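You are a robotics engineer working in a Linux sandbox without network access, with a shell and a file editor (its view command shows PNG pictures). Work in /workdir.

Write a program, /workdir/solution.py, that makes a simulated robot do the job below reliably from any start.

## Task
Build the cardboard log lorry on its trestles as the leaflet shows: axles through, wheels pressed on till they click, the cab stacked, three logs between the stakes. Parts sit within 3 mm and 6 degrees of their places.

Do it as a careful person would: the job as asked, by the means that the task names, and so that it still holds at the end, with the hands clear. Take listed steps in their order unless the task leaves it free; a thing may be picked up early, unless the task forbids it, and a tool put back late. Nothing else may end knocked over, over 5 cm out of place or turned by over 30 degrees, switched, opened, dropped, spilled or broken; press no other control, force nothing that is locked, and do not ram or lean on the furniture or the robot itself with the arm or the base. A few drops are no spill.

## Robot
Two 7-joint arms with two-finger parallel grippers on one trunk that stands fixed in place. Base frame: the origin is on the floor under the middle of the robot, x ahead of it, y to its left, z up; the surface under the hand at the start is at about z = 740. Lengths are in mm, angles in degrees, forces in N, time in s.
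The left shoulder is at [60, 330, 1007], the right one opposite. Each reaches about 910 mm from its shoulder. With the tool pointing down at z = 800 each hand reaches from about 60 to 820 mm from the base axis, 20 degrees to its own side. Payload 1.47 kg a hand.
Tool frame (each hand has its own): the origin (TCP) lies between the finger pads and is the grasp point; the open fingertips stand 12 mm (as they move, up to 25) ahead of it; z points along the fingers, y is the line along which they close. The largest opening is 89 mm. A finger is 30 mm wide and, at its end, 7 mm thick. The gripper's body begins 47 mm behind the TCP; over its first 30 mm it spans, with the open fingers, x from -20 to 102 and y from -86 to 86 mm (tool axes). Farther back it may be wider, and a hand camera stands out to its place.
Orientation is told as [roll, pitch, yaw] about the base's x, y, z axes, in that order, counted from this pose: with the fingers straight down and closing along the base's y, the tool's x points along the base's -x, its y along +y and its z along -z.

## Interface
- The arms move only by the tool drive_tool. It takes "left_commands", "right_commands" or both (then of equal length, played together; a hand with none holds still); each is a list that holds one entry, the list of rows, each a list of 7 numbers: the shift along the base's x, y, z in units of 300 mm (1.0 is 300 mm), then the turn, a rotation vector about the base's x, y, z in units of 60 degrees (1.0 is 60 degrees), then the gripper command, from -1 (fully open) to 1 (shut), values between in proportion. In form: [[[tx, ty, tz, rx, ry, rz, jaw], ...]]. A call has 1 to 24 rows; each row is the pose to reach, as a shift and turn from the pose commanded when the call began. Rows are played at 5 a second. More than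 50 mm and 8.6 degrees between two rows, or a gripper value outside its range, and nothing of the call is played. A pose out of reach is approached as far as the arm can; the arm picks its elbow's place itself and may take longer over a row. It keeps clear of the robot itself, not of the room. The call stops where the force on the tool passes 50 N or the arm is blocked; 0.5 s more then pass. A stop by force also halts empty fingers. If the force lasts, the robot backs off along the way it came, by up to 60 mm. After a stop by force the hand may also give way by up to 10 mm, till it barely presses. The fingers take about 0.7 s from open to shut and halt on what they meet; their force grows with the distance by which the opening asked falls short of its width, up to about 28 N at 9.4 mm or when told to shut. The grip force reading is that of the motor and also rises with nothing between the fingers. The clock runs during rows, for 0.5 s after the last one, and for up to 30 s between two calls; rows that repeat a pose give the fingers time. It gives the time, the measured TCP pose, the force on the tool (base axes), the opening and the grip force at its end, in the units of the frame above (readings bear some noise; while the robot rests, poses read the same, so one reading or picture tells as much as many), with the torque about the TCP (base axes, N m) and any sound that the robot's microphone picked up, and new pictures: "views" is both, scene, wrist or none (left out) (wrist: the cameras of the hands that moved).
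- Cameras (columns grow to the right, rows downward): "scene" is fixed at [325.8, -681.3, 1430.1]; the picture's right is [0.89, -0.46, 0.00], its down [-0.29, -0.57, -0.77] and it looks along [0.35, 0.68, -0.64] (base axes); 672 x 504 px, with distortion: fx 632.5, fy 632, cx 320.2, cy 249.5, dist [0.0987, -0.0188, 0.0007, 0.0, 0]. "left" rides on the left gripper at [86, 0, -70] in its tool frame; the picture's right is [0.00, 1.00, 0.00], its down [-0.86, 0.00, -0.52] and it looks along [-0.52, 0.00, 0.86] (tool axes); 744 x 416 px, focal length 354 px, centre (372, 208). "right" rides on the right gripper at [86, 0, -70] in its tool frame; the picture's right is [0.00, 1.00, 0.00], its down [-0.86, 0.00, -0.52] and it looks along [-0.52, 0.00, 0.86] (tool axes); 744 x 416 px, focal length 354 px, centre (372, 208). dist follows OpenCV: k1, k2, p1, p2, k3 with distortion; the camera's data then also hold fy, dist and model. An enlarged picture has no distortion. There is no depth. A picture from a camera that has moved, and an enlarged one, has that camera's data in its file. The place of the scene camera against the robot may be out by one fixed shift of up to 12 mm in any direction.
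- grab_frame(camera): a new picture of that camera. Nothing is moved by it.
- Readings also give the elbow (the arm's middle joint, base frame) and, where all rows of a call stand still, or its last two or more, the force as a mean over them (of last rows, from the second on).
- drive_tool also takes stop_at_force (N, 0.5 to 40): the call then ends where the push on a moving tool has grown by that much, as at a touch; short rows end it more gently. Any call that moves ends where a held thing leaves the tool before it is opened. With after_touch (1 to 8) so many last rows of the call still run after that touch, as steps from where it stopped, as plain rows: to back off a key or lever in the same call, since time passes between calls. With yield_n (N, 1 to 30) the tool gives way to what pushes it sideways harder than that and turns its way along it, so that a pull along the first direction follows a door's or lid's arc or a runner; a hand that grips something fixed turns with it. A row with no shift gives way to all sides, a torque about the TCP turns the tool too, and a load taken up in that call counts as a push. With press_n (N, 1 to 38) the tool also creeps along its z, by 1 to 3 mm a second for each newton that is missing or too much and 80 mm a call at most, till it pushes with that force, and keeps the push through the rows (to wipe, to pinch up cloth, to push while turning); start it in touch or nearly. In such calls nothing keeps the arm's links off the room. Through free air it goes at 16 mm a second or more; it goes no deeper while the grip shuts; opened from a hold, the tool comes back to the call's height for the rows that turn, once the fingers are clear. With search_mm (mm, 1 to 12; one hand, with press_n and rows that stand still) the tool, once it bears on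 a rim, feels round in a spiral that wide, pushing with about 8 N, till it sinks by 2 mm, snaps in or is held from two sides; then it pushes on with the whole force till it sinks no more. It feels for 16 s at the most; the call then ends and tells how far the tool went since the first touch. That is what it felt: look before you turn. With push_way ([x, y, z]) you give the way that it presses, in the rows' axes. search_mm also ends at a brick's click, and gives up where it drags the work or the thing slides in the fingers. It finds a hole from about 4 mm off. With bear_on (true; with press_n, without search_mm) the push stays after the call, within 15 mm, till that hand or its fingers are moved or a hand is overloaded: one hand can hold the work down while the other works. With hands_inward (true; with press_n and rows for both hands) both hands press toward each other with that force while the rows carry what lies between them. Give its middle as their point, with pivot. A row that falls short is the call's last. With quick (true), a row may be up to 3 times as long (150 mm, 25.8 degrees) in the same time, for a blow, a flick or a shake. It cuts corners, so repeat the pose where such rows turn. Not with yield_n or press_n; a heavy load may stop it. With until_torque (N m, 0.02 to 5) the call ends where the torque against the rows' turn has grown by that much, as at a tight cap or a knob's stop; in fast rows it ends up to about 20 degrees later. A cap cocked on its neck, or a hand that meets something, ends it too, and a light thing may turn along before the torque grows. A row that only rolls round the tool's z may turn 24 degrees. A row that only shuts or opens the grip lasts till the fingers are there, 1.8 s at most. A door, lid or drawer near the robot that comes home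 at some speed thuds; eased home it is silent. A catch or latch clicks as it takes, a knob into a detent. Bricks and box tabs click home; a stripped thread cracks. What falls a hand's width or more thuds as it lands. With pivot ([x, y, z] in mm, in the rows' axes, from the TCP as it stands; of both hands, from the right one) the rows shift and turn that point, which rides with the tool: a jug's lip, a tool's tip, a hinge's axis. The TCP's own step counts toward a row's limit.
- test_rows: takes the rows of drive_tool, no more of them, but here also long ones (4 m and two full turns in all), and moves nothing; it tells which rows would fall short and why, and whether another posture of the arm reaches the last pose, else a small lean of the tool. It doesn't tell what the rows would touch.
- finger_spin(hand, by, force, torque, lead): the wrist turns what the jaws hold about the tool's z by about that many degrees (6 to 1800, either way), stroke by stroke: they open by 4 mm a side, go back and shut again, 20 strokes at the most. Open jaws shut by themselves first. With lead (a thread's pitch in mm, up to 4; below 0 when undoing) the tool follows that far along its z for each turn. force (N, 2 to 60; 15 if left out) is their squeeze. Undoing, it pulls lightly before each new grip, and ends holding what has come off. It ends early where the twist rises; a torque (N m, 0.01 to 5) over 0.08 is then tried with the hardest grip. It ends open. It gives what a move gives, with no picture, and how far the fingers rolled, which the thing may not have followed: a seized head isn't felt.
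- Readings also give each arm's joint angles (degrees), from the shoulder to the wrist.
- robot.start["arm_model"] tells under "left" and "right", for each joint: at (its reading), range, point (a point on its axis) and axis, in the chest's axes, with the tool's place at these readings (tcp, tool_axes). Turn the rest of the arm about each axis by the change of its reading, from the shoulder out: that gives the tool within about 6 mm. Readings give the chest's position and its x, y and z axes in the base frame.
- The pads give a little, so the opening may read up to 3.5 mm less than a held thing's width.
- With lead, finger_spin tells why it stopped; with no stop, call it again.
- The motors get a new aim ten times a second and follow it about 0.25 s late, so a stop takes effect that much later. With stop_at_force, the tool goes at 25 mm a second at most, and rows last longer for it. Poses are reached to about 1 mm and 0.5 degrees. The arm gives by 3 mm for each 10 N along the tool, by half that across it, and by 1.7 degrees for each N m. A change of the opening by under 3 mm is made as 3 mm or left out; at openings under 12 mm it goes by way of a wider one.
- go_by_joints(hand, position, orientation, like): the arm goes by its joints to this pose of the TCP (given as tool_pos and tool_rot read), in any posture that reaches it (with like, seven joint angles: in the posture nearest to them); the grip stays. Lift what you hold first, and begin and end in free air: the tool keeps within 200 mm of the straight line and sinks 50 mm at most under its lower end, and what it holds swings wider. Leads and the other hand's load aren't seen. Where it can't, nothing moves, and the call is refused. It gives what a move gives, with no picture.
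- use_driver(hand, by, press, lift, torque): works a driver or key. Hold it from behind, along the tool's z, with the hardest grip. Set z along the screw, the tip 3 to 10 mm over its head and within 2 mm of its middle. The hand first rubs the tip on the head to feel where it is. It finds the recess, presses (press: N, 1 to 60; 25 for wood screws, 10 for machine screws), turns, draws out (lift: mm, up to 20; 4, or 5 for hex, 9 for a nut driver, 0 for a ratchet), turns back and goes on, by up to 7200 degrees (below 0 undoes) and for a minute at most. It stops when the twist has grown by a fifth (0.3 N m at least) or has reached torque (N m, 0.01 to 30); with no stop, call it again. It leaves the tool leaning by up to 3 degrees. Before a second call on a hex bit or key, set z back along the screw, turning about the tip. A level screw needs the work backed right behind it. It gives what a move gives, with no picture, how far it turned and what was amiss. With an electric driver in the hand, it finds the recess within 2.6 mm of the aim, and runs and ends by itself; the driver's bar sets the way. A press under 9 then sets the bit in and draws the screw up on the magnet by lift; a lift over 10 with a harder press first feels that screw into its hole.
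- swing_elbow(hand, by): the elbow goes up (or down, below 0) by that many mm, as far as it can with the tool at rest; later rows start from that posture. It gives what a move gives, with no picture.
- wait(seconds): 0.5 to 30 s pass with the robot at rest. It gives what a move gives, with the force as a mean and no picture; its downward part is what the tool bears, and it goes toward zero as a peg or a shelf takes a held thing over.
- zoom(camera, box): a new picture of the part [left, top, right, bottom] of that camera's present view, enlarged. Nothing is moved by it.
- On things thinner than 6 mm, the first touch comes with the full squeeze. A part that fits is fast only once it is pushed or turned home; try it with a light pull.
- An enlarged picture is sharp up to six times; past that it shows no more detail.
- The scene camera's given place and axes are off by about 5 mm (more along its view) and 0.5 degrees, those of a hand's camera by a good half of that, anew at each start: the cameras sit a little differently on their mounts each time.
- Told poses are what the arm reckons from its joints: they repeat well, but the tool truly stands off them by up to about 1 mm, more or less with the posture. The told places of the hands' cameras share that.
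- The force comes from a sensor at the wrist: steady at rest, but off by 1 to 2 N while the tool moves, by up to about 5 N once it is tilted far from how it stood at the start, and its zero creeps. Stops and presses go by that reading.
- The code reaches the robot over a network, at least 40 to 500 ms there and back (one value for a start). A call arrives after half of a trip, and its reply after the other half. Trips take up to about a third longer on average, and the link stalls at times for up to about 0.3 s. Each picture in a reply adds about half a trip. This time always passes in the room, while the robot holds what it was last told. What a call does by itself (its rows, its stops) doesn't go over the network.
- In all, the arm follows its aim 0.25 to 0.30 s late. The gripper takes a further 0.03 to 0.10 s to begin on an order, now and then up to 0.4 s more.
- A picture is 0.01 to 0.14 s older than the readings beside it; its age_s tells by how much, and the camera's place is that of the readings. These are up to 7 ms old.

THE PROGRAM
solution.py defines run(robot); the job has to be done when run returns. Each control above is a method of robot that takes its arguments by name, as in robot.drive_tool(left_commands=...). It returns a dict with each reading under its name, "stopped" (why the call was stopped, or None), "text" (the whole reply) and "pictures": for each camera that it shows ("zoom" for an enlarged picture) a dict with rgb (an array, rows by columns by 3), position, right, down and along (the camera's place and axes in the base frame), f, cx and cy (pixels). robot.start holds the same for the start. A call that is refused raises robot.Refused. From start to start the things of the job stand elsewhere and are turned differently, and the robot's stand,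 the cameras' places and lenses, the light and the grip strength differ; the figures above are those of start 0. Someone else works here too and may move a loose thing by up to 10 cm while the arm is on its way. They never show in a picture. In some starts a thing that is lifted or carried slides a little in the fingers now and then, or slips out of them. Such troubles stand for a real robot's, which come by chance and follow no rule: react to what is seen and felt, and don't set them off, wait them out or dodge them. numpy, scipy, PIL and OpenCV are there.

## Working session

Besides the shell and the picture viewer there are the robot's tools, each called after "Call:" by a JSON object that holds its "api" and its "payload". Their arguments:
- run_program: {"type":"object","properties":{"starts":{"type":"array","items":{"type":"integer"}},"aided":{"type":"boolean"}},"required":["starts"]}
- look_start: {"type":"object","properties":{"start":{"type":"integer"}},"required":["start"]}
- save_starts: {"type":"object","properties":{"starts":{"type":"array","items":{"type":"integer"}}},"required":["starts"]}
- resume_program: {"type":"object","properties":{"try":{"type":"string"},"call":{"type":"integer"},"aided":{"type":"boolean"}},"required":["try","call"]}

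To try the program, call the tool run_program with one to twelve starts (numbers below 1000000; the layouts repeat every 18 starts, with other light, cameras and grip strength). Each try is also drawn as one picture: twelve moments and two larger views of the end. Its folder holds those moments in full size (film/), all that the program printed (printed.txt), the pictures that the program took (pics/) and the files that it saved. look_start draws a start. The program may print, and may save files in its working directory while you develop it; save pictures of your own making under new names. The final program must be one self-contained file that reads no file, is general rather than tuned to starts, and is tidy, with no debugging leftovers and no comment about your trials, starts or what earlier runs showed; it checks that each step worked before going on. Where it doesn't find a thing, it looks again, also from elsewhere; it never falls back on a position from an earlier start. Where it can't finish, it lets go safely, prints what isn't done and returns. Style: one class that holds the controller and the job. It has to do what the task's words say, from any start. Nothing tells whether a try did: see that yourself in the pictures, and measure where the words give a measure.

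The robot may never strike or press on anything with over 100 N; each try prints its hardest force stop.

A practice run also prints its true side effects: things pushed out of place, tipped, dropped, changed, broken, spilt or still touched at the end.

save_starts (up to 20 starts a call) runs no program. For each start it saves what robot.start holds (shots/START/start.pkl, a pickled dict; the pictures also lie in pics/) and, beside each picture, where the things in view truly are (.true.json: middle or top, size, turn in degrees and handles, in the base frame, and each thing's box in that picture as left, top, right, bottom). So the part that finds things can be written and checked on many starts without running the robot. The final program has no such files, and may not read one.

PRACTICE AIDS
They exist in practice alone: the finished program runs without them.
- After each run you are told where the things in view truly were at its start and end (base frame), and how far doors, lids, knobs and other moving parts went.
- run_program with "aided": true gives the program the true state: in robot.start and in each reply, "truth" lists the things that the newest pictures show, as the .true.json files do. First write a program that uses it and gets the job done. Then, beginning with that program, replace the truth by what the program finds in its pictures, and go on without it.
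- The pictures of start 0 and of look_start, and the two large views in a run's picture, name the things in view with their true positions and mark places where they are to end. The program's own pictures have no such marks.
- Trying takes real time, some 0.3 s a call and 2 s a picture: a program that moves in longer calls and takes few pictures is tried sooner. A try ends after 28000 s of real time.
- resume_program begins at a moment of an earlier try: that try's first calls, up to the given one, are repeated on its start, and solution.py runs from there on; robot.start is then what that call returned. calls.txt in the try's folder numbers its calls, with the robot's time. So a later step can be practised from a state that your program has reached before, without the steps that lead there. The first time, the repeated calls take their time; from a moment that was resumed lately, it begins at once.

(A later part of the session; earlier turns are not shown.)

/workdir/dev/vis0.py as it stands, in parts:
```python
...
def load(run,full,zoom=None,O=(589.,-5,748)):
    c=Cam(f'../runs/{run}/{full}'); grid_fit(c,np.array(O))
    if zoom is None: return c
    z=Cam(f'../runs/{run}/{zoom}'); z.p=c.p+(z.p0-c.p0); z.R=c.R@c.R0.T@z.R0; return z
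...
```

```bash
cd /workdir/dev; sed -n 381,700p a_geom.py; cat b_kit.py; cat mk.py; cat x_drop.py
```

```text
    pixels = features(cv2.GaussianBlur(rgb, (0, 0), 0.6) * gain)
    return np.argmin([norm(pixels - entry) for entry in features(PALETTE)], axis=0).astype(np.uint8)


def visible_outline(view, kind, part, others=()):
    """The outline's points in sight: places, pixels, outward normals in the picture, depths, rows."""
    eye = view.pose[:3, 3]
    rows = outline(kind, apply(inv(part), eye))
    points = apply(part, rows[:, :3])
    keep = in_picture(view, points)
    keep[keep] = ~hidden(points[keep], eye, view.blockers + list(others))
    rows, points = rows[keep], points[keep]
    pixels, depth = project(view, points)
    tangents, outward = (project(view, points + 0.1 * rows[:, k:k + 3] @ part[:3, :3].T)[0] - pixels for k in (3, 6))
    normals = unit(tangents)[:, ::-1] * [1, -1]
    normals *= np.where((normals * outward).sum(axis=1) < 0, -1, 1)[:, None]
    return points, pixels, normals, depth, rows


def edge_offsets(view, pixels, normals, reach, looks):
    """For each outline pixel, how far along its normal the matching edge lies (NaN without one)."""
    span = np.ceil(reach.max()) + 5
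    steps = np.arange(-span, span + 0.1, 0.5)
    across = pixels[:, None] + normals[:, None] * steps[:, None]
    along = normals[:, None, ::-1] * [1, -1]
    profile = sum(sample(view.rgb, across + k * along) for k in (-1.5, 0, 1.5)) / 3
    mat = is_mat(profile)
    if looks[0] == LINE:
        light = np.log(profile.sum(axis=2) + 10)
        strength = -gaussian_filter1d(light, 2.6, axis=1, order=2, mode="nearest", truncate=6) * 2500
        fitting = np.roll(mat, 8, axis=1) & np.roll(mat, -8, axis=1)
    else:
        slope = -2 * gaussian_filter1d(profile, 2, axis=1, order=1, mode="nearest")
        strength = norm(slope)
        fitting = (looks[:, None] == EDGE) | (slope.sum(axis=2) > 0.3 * strength)
        fitting &= ~(np.roll(mat, 4, axis=1) & np.roll(mat, -4, axis=1)
                     & (np.roll(profile[..., 2] / (profile[..., 1] + 1), 4, axis=1) < 1.2))
    peak = (strength >= np.roll(strength, 1, axis=1)) & (strength > np.roll(strength, -1, axis=1))
    peak &= fitting & (strength > 3) & (abs(steps) <= reach[:, None])
    best = (peak * np.sqrt(abs(strength)) * np.exp(-(steps / reach[:, None]) ** 2)).argmax(axis=1).clip(1, len(steps) - 2)
    index = np.arange(len(best))
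    a, b, c = (strength[index, best + k] for k in (-1, 0, 1))
    return np.where(peak[index, best], steps[best] + 0.25 * (a - c) / np.minimum(a - 2 * b + c, -1e-6), np.nan)


def fit(views, kind, guess, spread, axes=None, others=(), squash=None, reaches=(2.5, 1.5, 0.8, 0.5, 0.5)):
    """Fit a part's outline to the views; `others` are boxes that may hide it.

    The pose may leave the guess by about `spread`: three shifts along `axes` and three turns about them.
    A gripped part may be narrower along the y of those axes, by about the share `squash`, and the cameras
    of the two arms may disagree a little on its place.
    Returns the pose, the share of the outline in sight that lies on edges, and the number of such points.
    """
    axes = pose(guess[:3, 3]) if axes is None else axes
    to_axes = np.eye(7 + 3 * len(views))
    to_axes[:6, :6] = np.kron(np.eye(2), axes[:3, :3].T)
    to_axes[:3, 3:6] = axes[:3, :3].T @ np.radians(np.cross(np.eye(3), axes[:3, 3] - guess[:3, 3])).T
    play = np.array([0.05] + [0.25] * 3 * len(views)) * (1e-4 if squash is None else 1)
    stiffness = to_axes.T @ np.diag(1 / np.square([*spread, *play])) @ to_axes
    jaw = axes[:3, 1]
    change, part, matched, total = np.zeros(len(to_axes)), guess, 0, 1
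    for reach in reaches:
        middle, narrow = apply(part, middle_of(kind)), np.eye(4)
        narrow[:3] -= ((squash or 0) + change[6]) * np.outer(jaw, [*jaw, -jaw @ middle])
        slopes, errors, blurs = [], [], []
        total = 0
        for view, own, shift in zip(views, np.eye(len(views)), change[7:].reshape(-1, 3)):
            points, pixels, normals, depth, rows = visible_outline(view, kind, pose(shift) @ narrow @ part, others)
            if len(points) == 0:
                continue
            total += len(points)
            scale = view.f / depth
            offsets = edge_offsets(view, pixels, normals, np.maximum(reach * scale, 1.8), rows[:, 9])
            pull = np.column_stack([normals, -(normals * (pixels - view.centre)).sum(axis=1) / view.f]) @ view.pose[:3, :3].T
            turning, squeeze = np.radians(np.cross(points - part[:3, 3], pull)), (pull @ jaw) * ((middle - points) @ jaw)
            found = np.isfinite(offsets)
            slopes.append(np.column_stack([pull, turning, squeeze, np.kron(own, pull)])[found])
            errors.append((offsets / scale)[found])
            blurs.append(np.hypot(0.2 * reach, 0.35 / scale)[found])
        if total == 0:
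            return guess, 0.0, 0
        slopes, errors, blurs = np.vstack(slopes), np.concatenate(errors), np.concatenate(blurs)
        step = np.zeros(len(change))
        for softness in (4, 2, 1, 1, 1, 1):
            misses = (errors - slopes @ step) / blurs
            weights = 0.25 / blurs ** 2 / (1 + (misses / softness) ** 2) ** 1.5
            step = np.linalg.solve((slopes.T * weights) @ slopes + stiffness,
                                   slopes.T @ (weights * errors) - stiffness @ change)
        change += step
        part = moved(part, step[:3], step[3:6])
        matched = int((abs(misses) < 2).sum())
    return part, matched / total, matched


def fit_held(views, kind, expected, tool, others, squash):
    """Fit a part that may have slid or turned between the fingers' pads. Returns what `fit` does."""
    def merit(result):
        found, share, count = result
        slip = 0.009 * norm((found - expected)[:3, 3]) + 0.003 * norm(turn_of(found @ inv(expected)))
        return count / (count / max(share, 0.01) + 20) - slip

    steps = np.arange(-10, 11)
    shifts = lattice(steps, [0], steps) @ tool[:3, :3].T
    turned = [moved(expected, turn=2 * step * tool[:3, 1]) for step in steps]
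    support = np.reshape([likeness(views, kind, part, shifts, 0.7, others)[0] for part in turned], (len(steps),) * 3)
    peaks = np.flatnonzero(support == maximum_filter(support, 3))
    guesses = [moved(turned[k // len(shifts)], shifts[k % len(shifts)]) for k in peaks[np.argsort(-support.flat[peaks])][:12]]
    return max((fit(views, kind, guess, (4, 0.15, 4, 0.4, 8, 0.4), tool, others, squash, (2, 1.2, 0.7, 0.5, 0.4))
                for guess in [expected] + guesses), key=merit)


def likeness(views, kind, part, shifts, slack, others=()):
    """For each shift of the part, the share of its outline with its colour inside and another outside.

    Also returns the number of outline points in sight. In enlarged pictures any colour will do.
    """
    hits, total = np.zeros(len(shifts)), 0
    for view in views:
        points, _, normals, depth, rows = visible_outline(view, kind, part, others)
        if len(points) > 2:
            pixels = project(view, points[::2] + shifts[:, None])[0]
            probe = (normals * (slack * view.f / depth)[:, None])[::2]
            contrast = abs(sample(view.rgb, pixels - probe) - sample(view.rgb, pixels + probe)).sum(axis=2)
            if view.colours is not None:
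                inside, wanted = sample(view.colours, pixels - probe, cv2.INTER_NEAREST), rows[::2, 10]
                contrast *= (inside == wanted) | (np.isin(inside, (WOOD, BROWN)) & np.isin(wanted, (WOOD, BROWN)))
            hits += np.minimum(contrast / 60, 1).sum(axis=1)
            total += len(probe)
    return hits / max(total, 20), 2 * total


def resting_poses(kind):
    """The ways in which a part can rest on level ground, the likelier first, each with its distinct yaws."""
    half, full = np.arange(0, 180, 6), np.arange(0, 360, 6)
    if kind == "chassis":
        return [(np.eye(4), full)]
    if kind == "axle":
        return [(pose(TYRE * Z), full), (pose(23 * Z, 13.7 * X), full), (pose(WHEEL_HALF * Z, -90 * X), [0])]
    if kind == "wheel":
        return [(pose(TYRE * Z), half), (pose(WHEEL_HALF * Z, 90 * X), [0])]
    if kind in RODS:
        radius, length = RODS[kind]
        rests = [(pose(1.15 * radius * Z), np.arange(0, 180, 4)), (pose(length * Z, 90 * X), [0])]
        return rests if kind == "log" else rests[::-1]
    _, low, high = part_boxes(kind, np.eye(4))[0]
    if kind == "roof":
        return [(pose(8 * Z), half), (np.eye(4), half), (pose(22 * Z, 90 * Y), half), (pose(28 * Z, 90 * X), half)]
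    turns = [0 * X, 90 * X, 90 * Y, -90 * Y]
    return [(pose(abs(apply(pose(turn=turn), high - low)[2]) / 2 * Z, turn) @ pose(-middle_of(kind)),
             full if kind == "bonnet" or turn.any() else half) for turn in turns]


def perching_poses(kind):
    """Like `resting_poses`, for a part that has fallen on other things and lies on them or leans against them."""
    heights = (STAND_TOP, DECK_TOP) if kind == "stake" else (STAND_TOP, 24, 35, DECK_TOP)
    level = [(moved(rest, height * Z), yaws) for height in heights for rest, yaws in resting_poses(kind)[:2]]
    if kind not in RODS:
        return level
    radius, length = RODS[kind]
    return [(pose((radius + length * np.sin(np.radians(tilt))) * Z, tilt * X), np.arange(0, 360, 6)) for tilt in (18, 35)] + level


def likely_places(views, kind, height, step):
    """Places on and round the mat where most views show the part's colours at that height."""
    xs, ys = (np.arange(-half, half, step) for half in MAT_HALF + (-20 if kind == "chassis" else 70))
    places = lattice(xs, ys, [height])
    own = {WOOD: [WOOD, BROWN], BLACK: [BLACK, YELLOW]}.get(MAIN_COLOUR[kind], [MAIN_COLOUR[kind]])
    votes = sights = blue = teal = 0
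    for view in views:
        seen = in_picture(view, places)
        seen[seen] = ~hidden(places[seen], view.pose[:3, 3], view.blockers)
        shown = np.full(len(places), -1)
        shown[seen] = view.colours[tuple(project(view, places[seen])[0].round().astype(int).T[::-1])]
        votes = votes + np.isin(shown, own + [BLUE, RED] * (kind == "window"))
        sights, blue, teal = sights + seen, blue + (shown == BLUE), teal + (shown == TEAL)

    def around(values, width):
        return cv2.blur(values.reshape(len(xs), len(ys)).astype(np.float32), (int(width / step) | 1,) * 2).ravel()

    _, low, high = part_boxes(kind, np.eye(4))[0]
    likely = around((votes >= 0.6 * sights) & (sights >= 2), 0.6 * (high - low)[:2].min()) > 0.75
    if kind == "window":
        likely &= around(around(blue > 0, 10) > 0.8, 70) > 1e-4
    elif MAIN_COLOUR[kind] in (WOOD, BROWN):
        likely &= around(teal > 0, 120) > 0.02
    return places[likely]


def candidates(views, kind, rest, yaws, others, supports):
    """The poses, best first, in which a part resting that way may stand in the views; on `supports` if given."""
    slack = 1.5 if kind == "stake" else 3.0
    middle = apply(rest, middle_of(kind))
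    places = likely_places(views, kind, middle[2], 1.2 * slack)
    places = places[distances(places, others) > 0]
    if supports:
        places = places[distances(places, supports) < 28]
    tiles = np.unique(places[:, :2] // 36, axis=0, return_inverse=True)[1].ravel()
    found = []
    for tile in range(tiles.max(initial=-1) + 1):
        group = places[tiles == tile]
        centre = group.mean(axis=0)
        near = [view for view in views if in_picture(view, centre)]
        best = (0.0, None)
        for yaw in yaws:
            part = pose(centre, yaw * Z) @ pose(-middle) @ rest
            scores = likeness(near, kind, part, group - centre, slack)[0]
            if scores.max() > best[0]:
                best = (scores.max(), moved(part, group[scores.argmax()] - centre))
        if best[0] > 0.25:
            found.append(best)
    return [part for _, part in sorted(found, key=lambda entry: -entry[0])]


def find(views, kind, count, others, supports=(), doubted=()):
    """Up to that many parts of a kind, outside the boxes of the other things.

    Given `supports`, the parts may have fallen: all ways to lie are then compared, also those on the supports.
    Finds at `doubted` places count for less.
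    """
    ways = [(*rest, ()) for rest in resting_poses(kind)] + [(*rest, supports) for rest in perching_poses(kind) if supports]
    fits, found = [], []
    for rest, yaws, under in ways:
        for guess in candidates(views, kind, rest, yaws, others, under)[:2 * count + 2]:
            part, share, _ = fit(views, kind, guess, (8, 8, 6, 8, 8, 8), others=others, reaches=(6, 4, 3, 2, 1.2, 0.8))
            (score,), points = likeness(views, kind, part, np.zeros((1, 3)), 1.5, others)
            doubts = sum(norm(place - part[:3, 3]) < 12 for place in doubted)
            merit = score * share * points / (points + 40) * 0.7 ** doubts
            if score > 0.55 and points > 60 and merit > (0.29 if supports else 0.15):
                fits.append((merit, part))
        found, taken = [], list(others)
        for merit, part in sorted(fits, key=lambda entry: -entry[0]):
            if len(found) < count and distances(apply(part, [middle_of(kind)]), taken)[0] > 1:
                found.append((merit, part))
                taken += part_boxes(kind, part)
        if len(found) == count and (found[-1][0] > 0.5 or not supports):
            break
    return [part for _, part in found]


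def jaw_middle(views, mount, opening):
    """Where on the tool's y axis a camera with that mount sees the middle between the fingers."""
    across = np.arange(-70, 70.01, 0.1)
    points = lattice([15], across, fingertip(opening) - np.arange(4, 10)).reshape(len(across), -1, 3)
    pixels = project(SimpleNamespace(pose=mount, f=views[0].f, centre=views[0].centre), points)[0]
    light = np.median([sample(view.rgb[..., 1], pixels).mean(axis=1) for view in views], axis=0)
    slope = gaussian_filter1d(np.minimum(light, 100), 3, order=1)
    mirrored = np.convolve(slope, slope)[len(across) - 61:len(across) + 60]
    return (mirrored.argmin() - 60) * 0.05


def plan_view(view, image, half, cell):
    """An image laid onto the mat's plane (rows along x), with the cells in sight."""
    xs, ys = (np.arange(-h, h + cell / 2, cell) for h in half)
    points = lattice(xs, ys, [0.0]).reshape(len(xs), len(ys), 3)
    return sample(image, project(view, points)[0]), in_picture(view, points)


def grid_shift(view):
    """By how much (less than half a square) the grid seems shifted from where the view expects it."""
    light = np.log(view.rgb.sum(axis=2) + 10)
    mat = cv2.erode(is_mat(view.rgb).astype(np.uint8), np.ones((7, 7), np.uint8))
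    ridges, seen = plan_view(view, (light - cv2.GaussianBlur(light, (0, 0), 2)) * mat, MAT_HALF, 0.5)
    period = int(GRID / 0.5)
    shift = np.zeros(3)
    for axis in (0, 1):
        folded = (ridges * seen).sum(axis=1 - axis)[:-1].reshape(-1, period).sum(axis=0)
        shift[axis] = (gaussian_filter1d(folded, 2.5, mode="wrap").argmax() * 0.5 + GRID / 2) % GRID - GRID / 2
    return shift


def mat_place(views, reach, yaws):
    """The mat's pose within that reach of the origin, from where the views show its colour and where not."""
    cell = 2.0
    evidence = 0
    for view in views:
        mat, seen = plan_view(view, is_mat(view.rgb).astype(np.float32), MAT_HALF + reach + 30, cell)
        bright = plan_view(view, view.rgb[..., 0], MAT_HALF + reach + 30, cell)[0] > 70
        evidence = evidence + seen * np.where(mat > 0.5, 1.0, -0.6 * bright)
    middle = (np.array(evidence.shape) - 1) / 2
    size = tuple(int(v) + 1 for v in 2 * MAT_HALF[::-1] / cell)
    best = (-np.inf, np.eye(4))
    for yaw in yaws:
        turned = cv2.warpAffine(evidence, cv2.getRotationMatrix2D(tuple(middle[::-1]), -yaw, 1), evidence.shape[::-1])
        score = cv2.boxFilter(turned, -1, size, normalize=False, borderType=cv2.BORDER_CONSTANT)
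        place = (np.array(np.unravel_index(score.argmax(), score.shape)) - middle) * cell
        if score.max() > best[0]:
            best = (score.max(), pose(turn=yaw * Z) @ pose((*place, 0)))
    return best[1], best[0] * cell ** 2 / (4 * MAT_HALF.prod())


def locate(view, doubt):
    """Correct the view's pose on the grid. With much doubt (mm), work outward from the nearest lines."""
    points = GRID_OUTLINE[in_picture(view, GRID_OUTLINE[:, :3]), :3]
    if len(points) < 200:
        return False
    guess = view.pose
    for stage, share in enumerate((0.12, 0.3, 0.6, 1.0) if doubt > 2 else (1.0,)):
        view.range = np.quantile(norm(points - guess[:3, 3]), share) + 1
        if stage == 0 and doubt > 2:
            view.pose = pose(-grid_shift(view)) @ view.pose
        near = pose(points[norm(points - guess[:3, 3]) < view.range].mean(axis=0))
        found, _, count = fit([view], "mat", np.eye(4), doubt * np.array([1, 1, 0.8, 0.1, 0.1, 0.25]), near,
                              reaches=(4, 2.5, 1.2, 0.6, 0.6))
        view.pose = inv(found) @ view.pose
    view.range = np.inf
    if doubt > 6:
        view.pose = pose(-GRID * np.round(mat_place([view], 24, [0])[0][:3, 3] / GRID)) @ view.pose
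    if count < 150:
        view.pose = guess
    return count >= 150


# ---------------------------------------------------------------------------------------------- the kit

def leaflet_steps():
    """The parts' seats in the leaflet's order, in the chassis' frame.

    A part comes in from the side `way`, meets the lorry `mouth` mm before its seat, is past all rims `lead` mm
    farther on, and is let go the first of `shorts` before its seat that leaves the fingers room.
    """
    def seat(name, kind, place, way, mouth, shorts, turn=(0, 0, 0)):
        return SimpleNamespace(name=name, kind=kind, pose=pose(place, turn), way=way, mouth=mouth, shorts=shorts,
                               lead=5 + (AXLE_TIP - SHOULDER) * (kind == "axle"), part=None, done=False)

    ends = list(zip(("front", "rear"), BORE_X))
    seats = [seat(end + " axle", "axle", (x, WHEEL_Y, BORE_Z), Y, AXLE_TIP + DECK_HALF[1] - WHEEL_Y, (10, 14, 20))
             for end, x in ends]
    seats += [seat(end + " wheel", "wheel", (x, -WHEEL_Y, BORE_Z), -Y, AXLE_TIP - SHOULDER, (6, 8), 180 * Z)
              for end, x in ends]
    seats[2].axle, seats[3].axle = seats[:2]
    top = DECK_TOP
    for kind, (_, _, _, height) in BLOCKS.items():
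        seats.append(seat(kind, kind, (DOWEL_X, 0, top), Z, DOWEL_TOP - top, (0.5, 2, 4)))
        top += height
    seats += [seat(f"stake {k + 1}", "stake", (x, y, DECK_TOP - SOCKET_DEPTH + RODS["stake"][1]), Z, SOCKET_DEPTH,
                   (1.5, 3), 90 * X) for k, (x, y) in enumerate(SOCKETS)]
    stake_tops = DECK_TOP - SOCKET_DEPTH + 2 * RODS["stake"][1]
    for k, (y, rise) in enumerate(((-10.3, 10.0), (10.3, 10.0), (0.0, 27.1))):
        seats.append(seat(f"log {k + 1}", "log", (LOG_X, y, DECK_TOP + rise), Z, stake_tops + 10 - DECK_TOP - rise,
                          (0.5, 2, 4, 6, 9, 13), 90 * Z))
    return seats


def holder_boxes(kind, frame):
    """The chocks, cradle or stand that keeps a part as it is laid out."""
    ground = pose(frame[:3, 3] * [1, 1, 0], heading(level(kind, frame)[:3, 0]) * Z)
    upright = abs(frame[2, 1]) > 0.1
    if kind == "stake" and upright:
        return [box(ground, (-13, -13, 0), (13, 13, STAND_TOP))]
    if kind == "log" and not upright:
        return [box(ground, (-16, s * 30, 0), (16, s * 44, 14)) for s in (-1, 1)]
    if kind == "roof" and frame[2, 3] > 4:
        return [box(ground, (-20, -26, 0), (20, 26, 8))]
    if kind in ("wheel", "axle") and not upright:
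        return [box(ground, (-23, -13, 0), (23, 13, 6))] + [box(ground, (-11, -59, 0), (11, -48, 27))] * (kind == "axle")
    return []


def level(kind, frame):
    """A round part's pose, rolled about its axis till its x is level."""
    if kind in BLOCKS:
        return frame
    axis = frame[:3, 1]
    side = unit(np.cross(axis, Z if abs(axis[2]) < 0.95 else Y))
    out = frame.copy()
    out[:3, :3] = np.column_stack([side, axis, np.cross(side, axis)])
    return out


def symmetries(kind):
    """The turns that leave a part looking the same."""
    flips = [np.eye(4)] + [HALF_TURN] * (kind not in ("bonnet", "axle", "wheel"))
    return [flip @ pose(turn=roll * Y) for flip in flips for roll in ([0] if kind in BLOCKS else range(0, 360, 10))]


def grasps(kind):
    """The ways to hold a part: the tool's pose in the part's frame, the width held, and a cost.

    The costly ones serve for parts that lie awkwardly.
    """
    def hold(point, yaw, lean, width, across=0.0, cost=0.0):
        """The fingers' end edge passes through the point, `across` from its middle toward the camera."""
        return tool_at(point, yaw, -lean * (X if yaw % 180 else -Y)) @ pose((-across, 0, -fingertip(width))), width, cost

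    if kind in BLOCKS:
        front, rear, half, height = BLOCKS[kind]
        middle, ways = np.array([(front + rear) / 2, 0, height]), []
        for lean, across, cost in [(0, 0, 0)] + [(s * a, s * b, c) for a, b, c in ((0, 8, 2), (20, 0, 5), (45, 0, 30)) for s in (-1, 1)]:
            for yaw in (0, 90, 180, 270):
                width, to_edge = (rear - front, (half - 8) * Y) if yaw % 180 else (2 * half, (rear - front - 16) / 2 * X)
                point = middle + int(lean / 45) * to_edge - min(8 if abs(lean) == 45 else 11, height - 2.5) * Z
                ways.append(hold(point, yaw, lean, width, across, cost))
        return ways
    if kind == "log":
        return [hold((0, y, -4), 90, lean, 20, 0, cost) for y, lean, cost in ((0, 0, 0), (12, 0, 8), (42, 0, 20), (42, 45, 25))]
    if kind == "stake":
        return ([hold(11 * Y, 90, 90, 6)] + [hold(12 * Y, yaw, lean, 6, 0, 2) for yaw in (90, 270) for lean in (70, 50)]
                + [hold((0, 17, -1.8), yaw, lean, 6, across, 12) for yaw, across in ((90, -15), (270, 15)) for lean in (30, 45)]
                + [hold((0, y, -1.8), 90, 0, 6, 0, 20) for y in (0, 25)])
    tyre = [hold((0, y, z), 90, lean, 2 * TYRE, 15, cost) for y, z, lean, cost in ((-9, 7.5, 45, 0), (-7.5, 8, 60, 6), (-5, 6, 45, 9))]
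    if kind == "wheel":
        return tyre + [hold(-4 * Z, yaw, 0, width, 0, 20) for yaw, width in ((90, 2 * TYRE), (0, 2 * WHEEL_HALF))]
    return tyre + [hold((0, -34, -6), yaw, lean, 8, 0, 20) for yaw in (90, 270) for lean in (0, -45)]


def pusher(hub):
    """The shut tool with its fingers' rounded edge on the outer face of a wheel at that pose."""
    return hub @ tool_at((HUB_FACE - 1) * Y, 90, -35 * X) @ pose((-15, 0, -fingertip(0)))


def offset(kind, part, goal):
    """How far (mm, degrees) a part is from the goal."""
    if kind in BLOCKS:
        turn = min(norm(turn_of(inv(goal) @ part @ same)) for same in symmetries(kind))
    else:
        turn = min(angle(part[:3, :3] @ same[:3, 1], goal[:3, 1]) for same in symmetries(kind))
    return norm(part[:3, 3] - goal[:3, 3]), turn
import sys, base64, pickle, glob
# usage: mk.py [final] [stop=name] [state=path] [extra=file]
o = dict(a.split('=', 1) if '=' in a else (a, 1) for a in sys.argv[1:])
src = ''.join(open('/workdir/dev/' + f).read() for f in ('a_geom.py', 'b_kit.py', 'c_ctrl.py', 'd_job.py'))
if 'final' not in o:
    state = b''
    if 'state' in o:
        state = open(o['state'], 'rb').read()
        print('resume at call', pickle.loads(state)[0])
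    src += '\n_STOP = %r\n_STATE = %r\n' % (o.get('stop', '').replace('_', ' '), base64.b64encode(state)) + open('/workdir/dev/dbg.py').read()
    if 'drop' in o: src += '\n_DROP = %r\n_RANGE = %s\n' % (o['drop'].split(','), o.get('range', '0.05, 0.6')) + open('/workdir/dev/x_drop.py').read()
    if 'extra' in o: src += open(o['extra']).read()
open('/workdir/solution.py', 'w').write(src)
compile(src, 'solution.py', 'exec')
print(len(src.split('\n')), 'lines')

import random as _random
_D = SimpleNamespace(armed=None, done=set(), truth={}, n=0, seat=None)
_insert0 = LorryBuilder.insert
def _ins(self, hand, seat):
    if seat.name not in _D.done and any(k in seat.name for k in _DROP):
        _D.done.add(seat.name); _D.armed = hand
    return _insert0(self, hand, seat)
LorryBuilder.insert = _ins
_move0 = LorryBuilder.move
def _mv(self, hand, *stops, pace=40.0, **o):
    if _D.armed == hand and self.load[hand]:
        _D.armed = None
        rows = self.path(hand, stops, 12)
        rng = _random.Random(int(_S.t * 10))
        k = min(max(1, int(len(rows) * rng.uniform(*_RANGE))), len(rows))
        for j in range(0, k, 24): self.drive({hand: rows[j:min(j + 24, k)]})
        gap = self.gap[hand]
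        log('DROP', self.load[hand].part.kind, (self.tool(hand) @ inv(self.load[hand].grasp))[:3, 3], k, len(rows))
        self.gap[hand] = self.load[hand].width + 8
        self.drive({hand: [rows[min(k, len(rows) - 1)], rows[min(k + 1, len(rows) - 1)], rows[min(k + 2, len(rows) - 1)]]})
        self.grip(hand, gap)
    return _move0(self, hand, *stops, pace=pace, **o)
LorryBuilder.move = _mv
_getattr0 = _Proxy.__getattr__
def _ga(self, name):
    f = _getattr0(self, name)
    if name != 'grab_frame': return f
    def g(**k):
        r = f(**k)
        tr = r.get('truth') or []
        if isinstance(tr, dict): tr = [t for v in tr.values() for t in (v['things'] if isinstance(v, dict) else v)]
        for t in tr:
            if isinstance(t, dict) and 'centre' in t: _D.truth[(t['name'], tuple(t['centre']))] = t
        return r
    return g
_Proxy.__getattr__ = _ga
_look_round0 = LorryBuilder.look_round
def _lr(self, *a):
    _D.truth = {}
    return _look_round0(self, *a)
LorryBuilder.look_round = _lr
_stock0 = LorryBuilder.take_stock
def _stock(self, views):
    miss = [k for k in KIT if self.missing(k)]
    if self.chassis is not None and miss:
        _D.n += 1
        W = self.world[views[0].hand]
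        names = {'bonnet': 'bonnet', 'window block': 'window', 'cab roof': 'roof', 'log': 'log', 'wheel axle': 'axle', 'wheel': 'wheel', 'stake': 'stake'}
        truth = [(names[t['name']], apply(inv(W), t['centre']), t['yaw'], t.get('tilt')) for t in _D.truth.values() if t['name'] in names]
        new = [t for t in truth if t[0] in miss and not any(p.kind == t[0] and norm(apply(p.pose, middle_of(p.kind) - 39 * Y * (p.kind == 'axle')) - t[1]) < 7 for p in self.parts)]
        log('TRUE', miss, [(k, p.round().tolist(), y, ti) for k, p, y, ti in new])
        vs = [SimpleNamespace(**{**v.__dict__, 'rgb': v.rgb.astype(np.uint8)}) for v in views]
        _pickle.dump((vs, miss, new, self.chassis, self.parts, self.holders, self.world), open(f'stock{_D.n:02d}.pkl', 'wb'))
    return _stock0(self, views)
LorryBuilder.take_stock = _stock
_inst0 = LorryBuilder.install
def _inst2(self, seat):
    try:
        if seat.kind == 'wheel' and seat.axle.part is None: return
        return _inst0(self, seat)
    except RuntimeError as e:
        if str(e) == 'stop': raise
        log('FAILED', e)
        for hand in SIDE:
            if self.load[hand]: self.put_back(hand)
        if self.missing(seat.kind): KIT[seat.kind] -= 1
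LorryBuilder.install = _inst2
```

```bash
cd /workdir/dev; ls ../runs/026_start11 | grep -v '^f[0-9]' | tr '\n' ' '; echo; grep -n "roof" ../runs/026_start11/log.txt | cut -c1-220 | tail -30; cat sv.py; cat t_f3.py | head -50; cat dbg.py
```

```text
calls.txt film film.png held004.pkl held012.pkl held018.pkl held023.pkl held040.pkl held050.pkl held082.pkl held100.pkl held115.pkl held127.pkl held137.pkl held139.pkl held157.pkl held159.pkl held173.pkl held179.pkl log.txt pics printed.txt solution.py state_bonnet.pkl state_front_axle.pkl state_front_wheel.pkl state_log_1.pkl state_log_2.pkl state_log_3.pkl state_rear_axle.pkl state_rear_wheel.pkl state_roof.pkl state_stake_1.pkl state_stake_2.pkl state_stake_3.pkl state_stake_4.pkl state_window.pkl stock01.pkl stock02.pkl stock03.pkl stock04.pkl stock05.pkl stock06.pkl stock07.pkl stock08.pkl stock09.pkl stock10.pkl stock11.pkl stock12.pkl stock13.pkl stock14.pkl stock15.pkl stock16.pkl stock17.pkl stock18.pkl stock19.pkl stock20.pkl stock21.pkl stock22.pkl stock23.pkl stock24.pkl 
614:[ 403  662.9] pick roof[ -69.7 -269.8    8.3] plan(right 0.7 w44 room 7.3 pick y-90 l2 put y-90 l0)
616:[ 406  664.5]   fit#54 roof at [ -69.65 -269.95    8.33] d [ 0.07 -0.18 -0.  ] r [ 1.05 -0.49  0.23] q 1.00 n 118
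622:[ 410  671.3] insert right roof
624:[ 411  672.7]   DROP roof [ -69.46 -270.39   49.03] 2 34
629:[ 414  678.4] give_up right roof
633:[ 416  681.9]   check right roof
635:[ 420  681.9]     fit#56 roof at [-27.58  -1.22 109.2 ] d [-0.44 -1.45  0.26] r [ 0.29  0.08 -0.05] q 0.08 n 19
652:[ 431  702.5]     fit#62 roof at [-26.97   1.26  87.81] d [0.13 1.13 0.49] r [-0.28  0.02 -0.54] q 0.12 n 58
653:[ 431  702.5]   forget roof[-27.1   0.1  87.3]
655:[ 431  702.5] search roof [ -48.29 -134.37   71.71]
665:[ 441  721.5]   TRUE ['roof'] [('roof', [-70.0, -270.0, 12.0], -91.0, 0)]
666:[ 441  721.5]   find roof 4.2s [([-69.7, -269.7, 8.2], -1.0, 1.7)]
668:[ 441  721.5] pick roof[ -69.7 -269.7    8.2] plan(right 0.6 w44 room 7.5 pick y89 l2 put y90 l0)
670:[ 444  728.4]   fit#63 roof at [ -70.01 -270.21    8.48] d [-0.34 -0.54  0.31] r [ 1.08 -0.32  0.04] q 1.00 n 118
676:[ 448  735.7] insert right roof
679:[ 449  739.2] give_up right roof
683:[ 451  741.9]   check right roof
689:[ 454  741.9]     fit#69 roof at [-27.4    2.41 106.62] d [0.31 1.06 0.11] r [-0.14 -0.02 -0.19] q 0.14 n 16
702:[ 465  762.0]     fit#71 roof at [-28.56  -0.65  90.02] d [-1.42 -0.68 -0.16] r [-0.76 -0.49 -1.27] q 0.20 n 94
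703:[ 465  762.0]   forget roof[-27.1   0.   90.2]
709:[ 468  770.9] search roof [ -48.72 -134.69   70.15]
718:[ 477  783.4]   TRUE ['roof'] [('roof', [-31.0, 0.0, 98.0], -91.0, 22)]
719:[ 477  783.4]   find roof 15.8s []
729:[ 487  817.5]   TRUE ['roof'] [('roof', [-31.0, 0.0, 98.0], -91.0, 22)]
730:[ 487  817.5]   find roof 11.5s []
740:[ 497  849.8]   TRUE ['roof'] [('roof', [-28.0, -0.0, 98.0], -91.0, 22)]
741:[ 497  849.8]   find roof 14.2s []
754:[ 509  885.4]   TRUE ['roof'] [('roof', [-31.0, 0.0, 98.0], -91.0, 22)]
755:[ 509  885.4]   find roof 15.9s []
757:[ 509  885.4] FAILED no roof was found
import sys, pickle, cv2, numpy as np
exec(open('a_geom.py').read())
def crop(v, p, mm=70, size=300):
    u, z = project(v, np.array(p, float)); h = mm * v.f / z
    M = np.array([[size / 2 / h, 0, size / 2 - u[0] * size / 2 / h], [0, size / 2 / h, size / 2 - u[1] * size / 2 / h]])
    return cv2.warpAffine(v.rgb, M, (size, size), flags=cv2.INTER_CUBIC)
rows = []
for a in sys.argv[1:]:
    run, n, kind = a.split(':')
    vs, miss, new, *_ = pickle.load(open(f'../runs/{run}/stock{int(n):02d}.pkl', 'rb'))
    p = [t for t in new if t[0] == kind][0][1]
    print(a, p.round(), len(vs))
    ims = [crop(v, p) for v in vs][:4]
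    rows.append(np.hstack(ims + [0 * ims[0]] * (4 - len(ims))))
cv2.imwrite('m.jpg', np.vstack(rows)[..., ::-1])
import pickle, sys
exec(open('sv.py').read().split('rows = []')[0])
res = pickle.load(open('/tmp/f2.pkl', 'rb'))
rows = []
for a, out, t in res:
    run, n, kind = a.split(':')
    vs, miss, new, chassis, parts, *_ = pickle.load(open(f'../runs/024_start{run}/stock{int(n):02d}.pkl', 'rb'))
    sc = lambda o: o[1] * o[2] * o[3] / (o[3] + 40)
    for o in sorted([o for o in out if o[4] > 10 and sc(o) > 0.38], key=lambda o: -sc(o))[:2]:
        print(a, 'r%d %.2f n%d' % (o[0], sc(o), o[3]), o[5].round(), 'tilt %.0f' % angle(o[6][:3, 1], Z))
        ims = []
        for v in vs:
            im = SimpleNamespace(**v.__dict__); im.rgb = v.rgb.copy()
            for u in visible_outline(v, kind, o[6])[1]: im.rgb[int(u[1]), int(u[0])] = (255, 0, 255)
            ims.append(crop(im, o[5], 45, 170))
        rows.append(np.hstack(ims + [0 * ims[0]] * (4 - len(ims))))
rows += [0 * rows[0]] * (len(rows) % 2)
cv2.imwrite('m.jpg', np.vstack([np.hstack(rows[k:k + 2]) for k in range(0, len(rows), 2)])[..., ::-1])


# ---- development hooks
import time as _time, pickle as _pickle, base64 as _b64, traceback as _tb, functools as _ft
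np.set_printoptions(precision=2, suppress=True, linewidth=250)
_S = SimpleNamespace(n=0, quiet=0, calls=0, t=0, depth=0, b=None, cpu=_time.process_time(), draw=True)
_LOG = open('log.txt', 'w', buffering=1)
def log(*a):
    print(f'[{_S.calls:4d} {_S.t:6.1f}]' + '  ' * _S.depth, *a, file=_LOG)
def _draw(views, kind, part, guess, name):
    ims = []
    for v in views:
        im = v.rgb.astype(np.uint8).copy()
        for T, col in ((guess, (255, 0, 255)), (part, (0, 255, 0))):
            for u in visible_outline(v, kind, T)[1]:
                cv2.circle(im, (int(round(u[0])), int(round(u[1]))), 1 if col[0] == 0 and kind != 'mat' else 0, col, -1)
        ims.append(cv2.resize(im, (744, 416)))
    if ims: cv2.imwrite(name, np.hstack(ims)[..., ::-1], [cv2.IMWRITE_JPEG_QUALITY, 80])
_fit = fit
def fit(views, kind, guess, spread, axes=None, *a, **k):
    out = _fit(views, kind, guess, spread, axes, *a, **k)
    if _S.quiet: return out
    if kind == 'mat':
        return out
    _S.n += 1
    d = np.eye(3) if axes is None else axes[:3, :3].T
    log(f'fit#{_S.n} {kind} at', out[0][:3, 3], 'd', d @ (out[0] - guess)[:3, 3], 'r', d @ turn_of(out[0] @ inv(guess)), 'q %.2f n %d' % out[1:])
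    if _S.draw: _draw(views, kind, out[0], guess, f'f{_S.n:03d}_{kind}.jpg')
    return out
_fit_held = fit_held
def fit_held(views, kind, expected, tool, others, squash):
    _S.quiet += 1
    t = _time.process_time()
    out = _fit_held(views, kind, expected, tool, others, squash)
    _S.quiet -= 1
    _S.n += 1
    d = tool[:3, :3].T
    log(f'fit#{_S.n} held {kind} at', out[0][:3, 3], 'd', d @ (out[0] - expected)[:3, 3], 'r', d @ turn_of(out[0] @ inv(expected)), 'q %.2f n %d' % out[1:], '%.1fs' % (_time.process_time() - t))
    _draw(views, kind, out[0], expected, f'f{_S.n:03d}_{kind}.jpg')
    vs = [SimpleNamespace(rgb=v.rgb.astype(np.uint8), pose=v.pose, f=v.f, range=v.range, centre=v.centre, blockers=v.blockers) for v in views]
    _pickle.dump((vs, kind, expected, tool, others, squash, out), open(f'held{_S.n:03d}.pkl', 'wb'))
    return out
_find = find
def find(views, kind, *a, **k):
    _S.quiet += 1
    t = _time.process_time()
    out = _find(views, kind, *a, **k)
    _S.quiet -= 1
    log('find', kind, '%.1fs' % (_time.process_time() - t), [(f[:3, 3].round(1).tolist(), round(float(heading(f[:3, 0])), 1), round(float(angle(f[:3, 2], Z)), 1)) for f in out])
    return out
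_locate = locate
def locate(view, doubt):
    before = view.pose
    ok = _locate(view, doubt)
    d = view.pose @ inv(before)
    if not ok or norm((view.pose - before)[:3, 3]) > 1.5: log('locate', view.hand, ok, (view.pose - before)[:3, 3], turn_of(d))
    return ok
class _Proxy:
    def __init__(self, robot):
        self._r = robot
    def __getattr__(self, name):
        f = getattr(self._r, name)
        if name in ('start', 'Refused'): return f
        def call(*a, **k):
            _S.calls += 1
            try:
                r = f(*a, **k)
            except self._r.Refused as e:
                log('REFUSED', name, str(e)[:200]); raise
            if name == 'go_by_joints': log('gbj', r['stopped'], r[k['hand'] + '_joint angles'], r[k['hand'] + '_tool_pos'])
            _S.t = r.get('t', _S.t)
            return r
        return call
_drive = LorryBuilder.drive
def _dr(self, paths, **o):
    ok = _drive(self, paths, **o)
    r = self.reply
    extra = [l for l in r['text'].split('\n') if not l.startswith(('t:', 'left', 'right', 'chest', 'truth'))]
    for h, p in paths.items():
        T = self.tool(h); y, l = yaw_and_lean(T)
        log(f'>{h[0].upper()}{len(p)}', T[:3, 3], 'y%.0f l%.0f' % (y, norm(l)), 'err', (T - p[-1])[:3, 3], 'F', self.force(h), 'w %.1f g %.1f' % (self.opening(h), r[h + '_grasp_force']),
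            'j %.0f %.0f %.0f %.0f' % tuple(r[h + '_joint angles'][k] for k in (0, 1, 2, 6)), o.get('stop_at_force', ''), r['stopped'] or '', ' '.join(extra)[:200])
    return ok
LorryBuilder.drive = _dr
def _short(a):
    if isinstance(a, np.ndarray): return str(a[:3, 3].round(1) if a.shape == (4, 4) else a.round(2))
    if isinstance(a, SimpleNamespace):
        if hasattr(a, 'name'): return a.name
        if hasattr(a, 'kind'): return a.kind + _short(a.pose)
        if hasattr(a, 'cost'): return 'plan(%.1f)' % a.cost if not np.isfinite(a.cost) else 'plan(%s %.1f w%.0f room %.1f pick y%.0f l%.0f put y%.0f l%.0f)' % (a.hand, a.cost, a.width, a.room, yaw_and_lean(a.pick)[0], norm(yaw_and_lean(a.pick)[1]), yaw_and_lean(a.put)[0], norm(yaw_and_lean(a.put)[1]))
        return 'ns'
    if isinstance(a, tuple): return '(' + ', '.join(map(_short, a)) + ')'
    if isinstance(a, list): return 'list%d' % len(a)
    if isinstance(a, float): return '%.2f' % a
    return str(a)
def _trace(name):
    f = getattr(LorryBuilder, name, None)
    if f is None: return
    @_ft.wraps(f)
    def g(self, *a, **k):
        log(name, *map(_short, a))
        _S.depth += 1
        t = _time.process_time()
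        try:
            out = f(self, *a, **k)
        finally:
            _S.depth -= 1
        if out is not None or _time.process_time() - t > 3: log('=', name, _short(out), 'cpu %.1f' % (_time.process_time() - t))
        return out
    setattr(LorryBuilder, name, g)
for _n in ('survey search park pick let_go lose lay_down set_aside insert slide_in brace push_axle press_wheel check '
           'plan_aside give_up vantage measure forget inspect put_back sits_firm look_round take_off').split():
    _trace(_n)
_offset = offset
def offset(kind, part, goal):
    out = _offset(kind, part, goal)
    log('offset', kind, goal[:3, :3].T @ (part - goal)[:3, 3], '%.2f mm %.1f deg' % out)
    return out
_install = LorryBuilder.install
def _inst(self, seat):
    state = {k: v for k, v in self.__dict__.items() if k not in ('robot', 'reply')}
    _pickle.dump((_S.calls, state), open('state_%s.pkl' % seat.name.replace(' ', '_'), 'wb'))
    log('==== INSTALL', seat.name)
    if seat.name == _STOP: raise RuntimeError('stop')
    return _install(self, seat)
LorryBuilder.install = _inst
def snap(b, name, pt=None, mm=300):
    p = b.robot.grab_frame(camera='scene')['pictures']['scene']
    v = b.view_of(p, inv(b.world['left']) @ b.told_camera(p))
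    u, z = project(v, np.array([25, 0, 50.]) if pt is None else np.array(pt, float)); h = np.array([1, .75]) * max(56, mm / 2 * v.f / z)
    u = np.clip(u, h, [672, 504] - h)
    r = b.robot.zoom(camera='scene', box=[float(a) for a in (*(u - h), *(u + h))])
    cv2.imwrite(name + '.jpg', r['pictures']['zoom']['rgb'][..., ::-1])
def run(robot):
    b = _S.b = LorryBuilder(_Proxy(robot))
    if _STATE:
        _S.calls, state = _pickle.loads(_b64.b64decode(_STATE))
        b.__dict__.update(state)
        b.reply = b.robot.wait(seconds=0.5)
    try:
        b.build()
    except Exception:
        log(_tb.format_exc())
        print(_tb.format_exc()[-600:])
    log('END cpu %.0f' % (_time.process_time() - _S.cpu))
    for s in b.seats:
        if s.part: log(s.name, s.part.pose[:3, 3])
    if b.chassis: log('chassis', b.chassis.pose[:3, 3], turn_of(b.chassis.pose), 'world', b.world['left'][:3, 3], b.world['right'][:3, 3])
```

```bash
cd /workdir/dev; sed -n 668,720p ../runs/026_start11/log.txt | cut -c1-200; ls -la ../runs/026_start11/stock*.pkl | wc -l; python - <<'E'
import pickle
from types import SimpleNamespace
for n in range(1,25):
    vs, miss, new, *_ = pickle.load(open(f'../runs/026_start11/stock{n:02d}.pkl','rb'))
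    if 'roof' in miss: print(n, miss, [(t[0], t[1].round().tolist(), t[3]) for t in new])
E
```

```text
[ 441  721.5] pick roof[ -69.7 -269.7    8.2] plan(right 0.6 w44 room 7.5 pick y89 l2 put y90 l0)
[ 442  728.4]   >R4 [ -68.16 -268.52   78.66] y89 l2 err [0.56 0.55 1.67] F [-0.5 -0.  -0.6] w 88.8 g 0.1 j 80 12 -72 88   
[ 444  728.4]   fit#63 roof at [ -70.01 -270.21    8.48] d [-0.34 -0.54  0.31] r [ 1.08 -0.32  0.04] q 1.00 n 118
[ 445  730.0]   >R1 [ -69.29 -270.04   58.15] y89 l1 err [-0.01  0.05 -0.47] F [-0.8  0.1 -0.5] w 52.8 g 0.0 j 74 15 -65 82   
[ 446  731.7]   >R5 [ -70.1  -270.04   34.15] y89 l1 err [-0.42  0.1  -0.95] F [-0.4 -0.  -0.4] w 52.8 g 0.1 j 68 19 -58 78 4.0  
[ 447  733.3]   >R1 [ -70.2  -269.94   34.05] y89 l1 err [-0.52  0.2  -1.05] F [-0.5 -0.  -0.3] w 44.0 g 15.9 j 68 19 -58 78   
[ 448  735.7]   >R5 [ -69.99 -270.54   52.55] y89 l1 err [-0.3  -0.4  -0.55] F [-0.5  0.1 -0.6] w 44.0 g 16.5 j 72 16 -63 81 8.0  
[ 448  735.7] = pick True cpu 0.3
[ 448  735.7] insert right roof
[ 449  739.2]   >R11 [-27.76   0.3  132.12] y90 l0 err [-0.59  0.13 -1.27] F [-0.6 -0.1 -0.5] w 37.6 g 0.0 j 80 32 -52 107  stopped in row 11 (right hand): the held thing left the tool; the commanded 
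[ 449  739.2] = insert False cpu 0.2
[ 449  739.2] give_up right roof
[ 449  739.2]   let_go right fitted
[ 450  740.3]     >R1 [-27.86   0.1  132.12] y90 l0 err [-0.1 -0.2  0. ] F [-0.5 -0.  -0.5] w 46.8 g 0.0 j 80 31 -52 107   
[ 451  741.9]   >R5 [-28.03   0.3  174.42] y90 l0 err [-0.2 -0.   0.3] F [-0.6 -0.  -0.5] w 46.8 g 0.1 j 81 28 -54 110   
[ 451  741.9]   check right roof
[ 453  741.9]     fit#64 chassis at [24.81  0.24 -0.02] d [-0.22  0.38 -0.02] r [-0.01 -0.01 -0.66] q 0.51 n 96
[ 453  741.9]     fit#65 chassis at [24.89 -3.67 -0.03] d [-0.15  1.47 -0.03] r [-0.01  0.02  0.23] q 0.22 n 42
[ 453  741.9]     fit#66 chassis at [24.82  0.3  -0.03] d [-0.21 -4.57 -0.03] r [ 0.02 -0.01 -0.65] q 0.51 n 96
[ 453  741.9]     fit#67 chassis at [25.09 -8.36 -0.03] d [ 0.06  1.77 -0.03] r [-0.01  0.02 -0.26] q 0.15 n 30
[ 453  741.9]     fit#68 chassis at [24.53  9.02 -0.01] d [-0.5  -0.84 -0.01] r [0.01 0.   0.18] q 0.07 n 11
[ 454  741.9]     fit#69 roof at [-27.4    2.41 106.62] d [0.31 1.06 0.11] r [-0.14 -0.02 -0.19] q 0.14 n 16
[ 454  741.9]     look_round right [-27.19   1.11  87.38]
[ 454  741.9]       park left
[ 455  743.9]         >L1 [-89.97 309.81 199.56] y80 l0 err [ 0.03 -0.19 -0.44] F [ 0.4 -0.1 -0.1] w 88.8 g 0.1 j 8 -14 -4 -96   
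[ 456  749.5]       >R24 [-85.24  41.33 182.43] y-94 l0 err [ 0.49 -0.42  0.02] F [-0.4 -0.4 -0.5] w 88.8 g 0.1 j 66 16 -25 -49   
[ 457  751.8]       >R8 [-105.25   55.5   184.96] y-35 l0 err [-0.25 -0.1  -0.04] F [-0.6  0.1 -0.5] w 88.8 g 0.2 j 63 14 -19 -104   
[ 458  751.8]       park left
[ 459  753.1]         >L1 [-89.97 310.12 200.56] y80 l0 err [0.03 0.12 0.56] F [ 0.4  0.2 -0.1] w 88.8 g 0.0 j 8 -14 -4 -96   
[ 460  755.7]       >R10 [  5.97  90.76 185.69] y-110 l0 err [0.67 0.38 0.69] F [-0.3 -0.1 -0.4] w 88.8 g 0.0 j 59 38 -28 -39   
[ 462  758.9]       >R10 [ 67.78  -7.19 184.7 ] y175 l0 err [ 0.34 -0.02 -0.3 ] F [-0.6 -0.  -0.3] w 88.8 g 0.0 j 58 41 -42 21   
[ 464  762.0]       >R10 [-11.16 -92.82 184.97] y100 l0 err [-0.47 -0.38 -0.03] F [-0.6  0.1 -0.4] w 88.8 g 0.0 j 86 27 -68 87   
[ 465  762.0]     = look_round list4 cpu 1.4
[ 465  762.0]     fit#70 chassis at [25.05 -0.2  -0.11] d [ 0.24 -0.44 -0.11] r [-0.01 -0.12  0.7 ] q 0.73 n 537
[ 465  762.0]     fit#71 roof at [-28.56  -0.65  90.02] d [-1.42 -0.68 -0.16] r [-0.76 -0.49 -1.27] q 0.20 n 94
[ 465  762.0]   forget roof[-27.1   0.   90.2]
[ 465  762.0] = give_up False cpu 2.2
[ 465  762.0] park right
[ 466  768.2]   >R24 [ -87.31 -300.94  199.14] y-87 l0 err [-0.49  0.35 -0.25] F [-0.6 -0.3 -0.6] w 88.8 g 0.1 j 81 -40 -66 -58   
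[ 467  769.0]   >R1 [ -90.31 -309.24  200.05] y-80 l0 err [-0.31  0.76  0.05] F [-0.5  0.3 -0.3] w 88.8 g 0.1 j 80 -43 -66 -64   
[ 468  769.0]   gbj None [26.4, -16.7, -22.3, 132.8, -7.1, 62.6, -91.8] [449.6, -314.8, 967.7]
[ 468  770.9] search roof [ -48.72 -134.69   70.15]
[ 468  770.9]   look_round right [ -48.72 -134.69]
[ 468  770.9]     park left
[ 469  771.8]       >L1 [-89.97 310.11 199.76] y80 l0 err [ 0.03  0.11 -0.24] F [ 0.5  0.  -0.4] w 88.8 g 0.0 j 8 -14 -4 -95   
[ 470  773.7]     >R6 [-126.81  -79.17  184.93] y-35 l0 err [-0.28  1.03 -0.07] F [-0.4 -0.4 -0.5] w 88.8 g 0.0 j 44 -5 -8 -109   
[ 472  777.0]     >R11 [-16.28 -45.21 185.41] y-110 l0 err [-0.05  0.21  0.41] F [-0.4 -0.1 -0.4] w 88.8 g 0.2 j 41 16 -11 -41   
[ 474  780.3]     >R11 [  45.81 -142.73  185.53] y175 l0 err [-0.11  0.24  0.53] F [-0.5 -0.1 -0.5] w 88.8 g 0.0 j 42 20 -26 18   
[ 476  783.4]     >R10 [ -32.75 -228.25  185.17] y100 l0 err [-0.52 -0.    0.17] F [-0.4  0.  -0.7] w 88.8 g 0.0 j 46 -1 -34 93   
[ 477  783.4]   = look_round list4 cpu 1.2
[ 477  783.4]   TRUE ['roof'] [('roof', [-31.0, 0.0, 98.0], -91.0, 22)]
[ 477  783.4]   find roof 15.8s []
[ 477  783.4]   look_round right (-10, -200.00)
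24
8 ['roof'] [('roof', [-70.0, -270.0, 12.0], 0)]
9 ['roof'] [('roof', [-31.0, 0.0, 98.0], 22)]
10 ['roof'] [('roof', [-31.0, 0.0, 98.0], 22)]
11 ['roof'] [('roof', [-28.0, -0.0, 98.0], 22)]
12 ['roof'] [('roof', [-31.0, 0.0, 98.0], 22)]
```

```bash
cd /workdir/dev; python sv.py 026_start11:9:roof 026_start11:12:roof
```

```text
026_start11:9:roof [-31.   0.  98.] 4
026_start11:12:roof [-31.   0.  98.] 4
```

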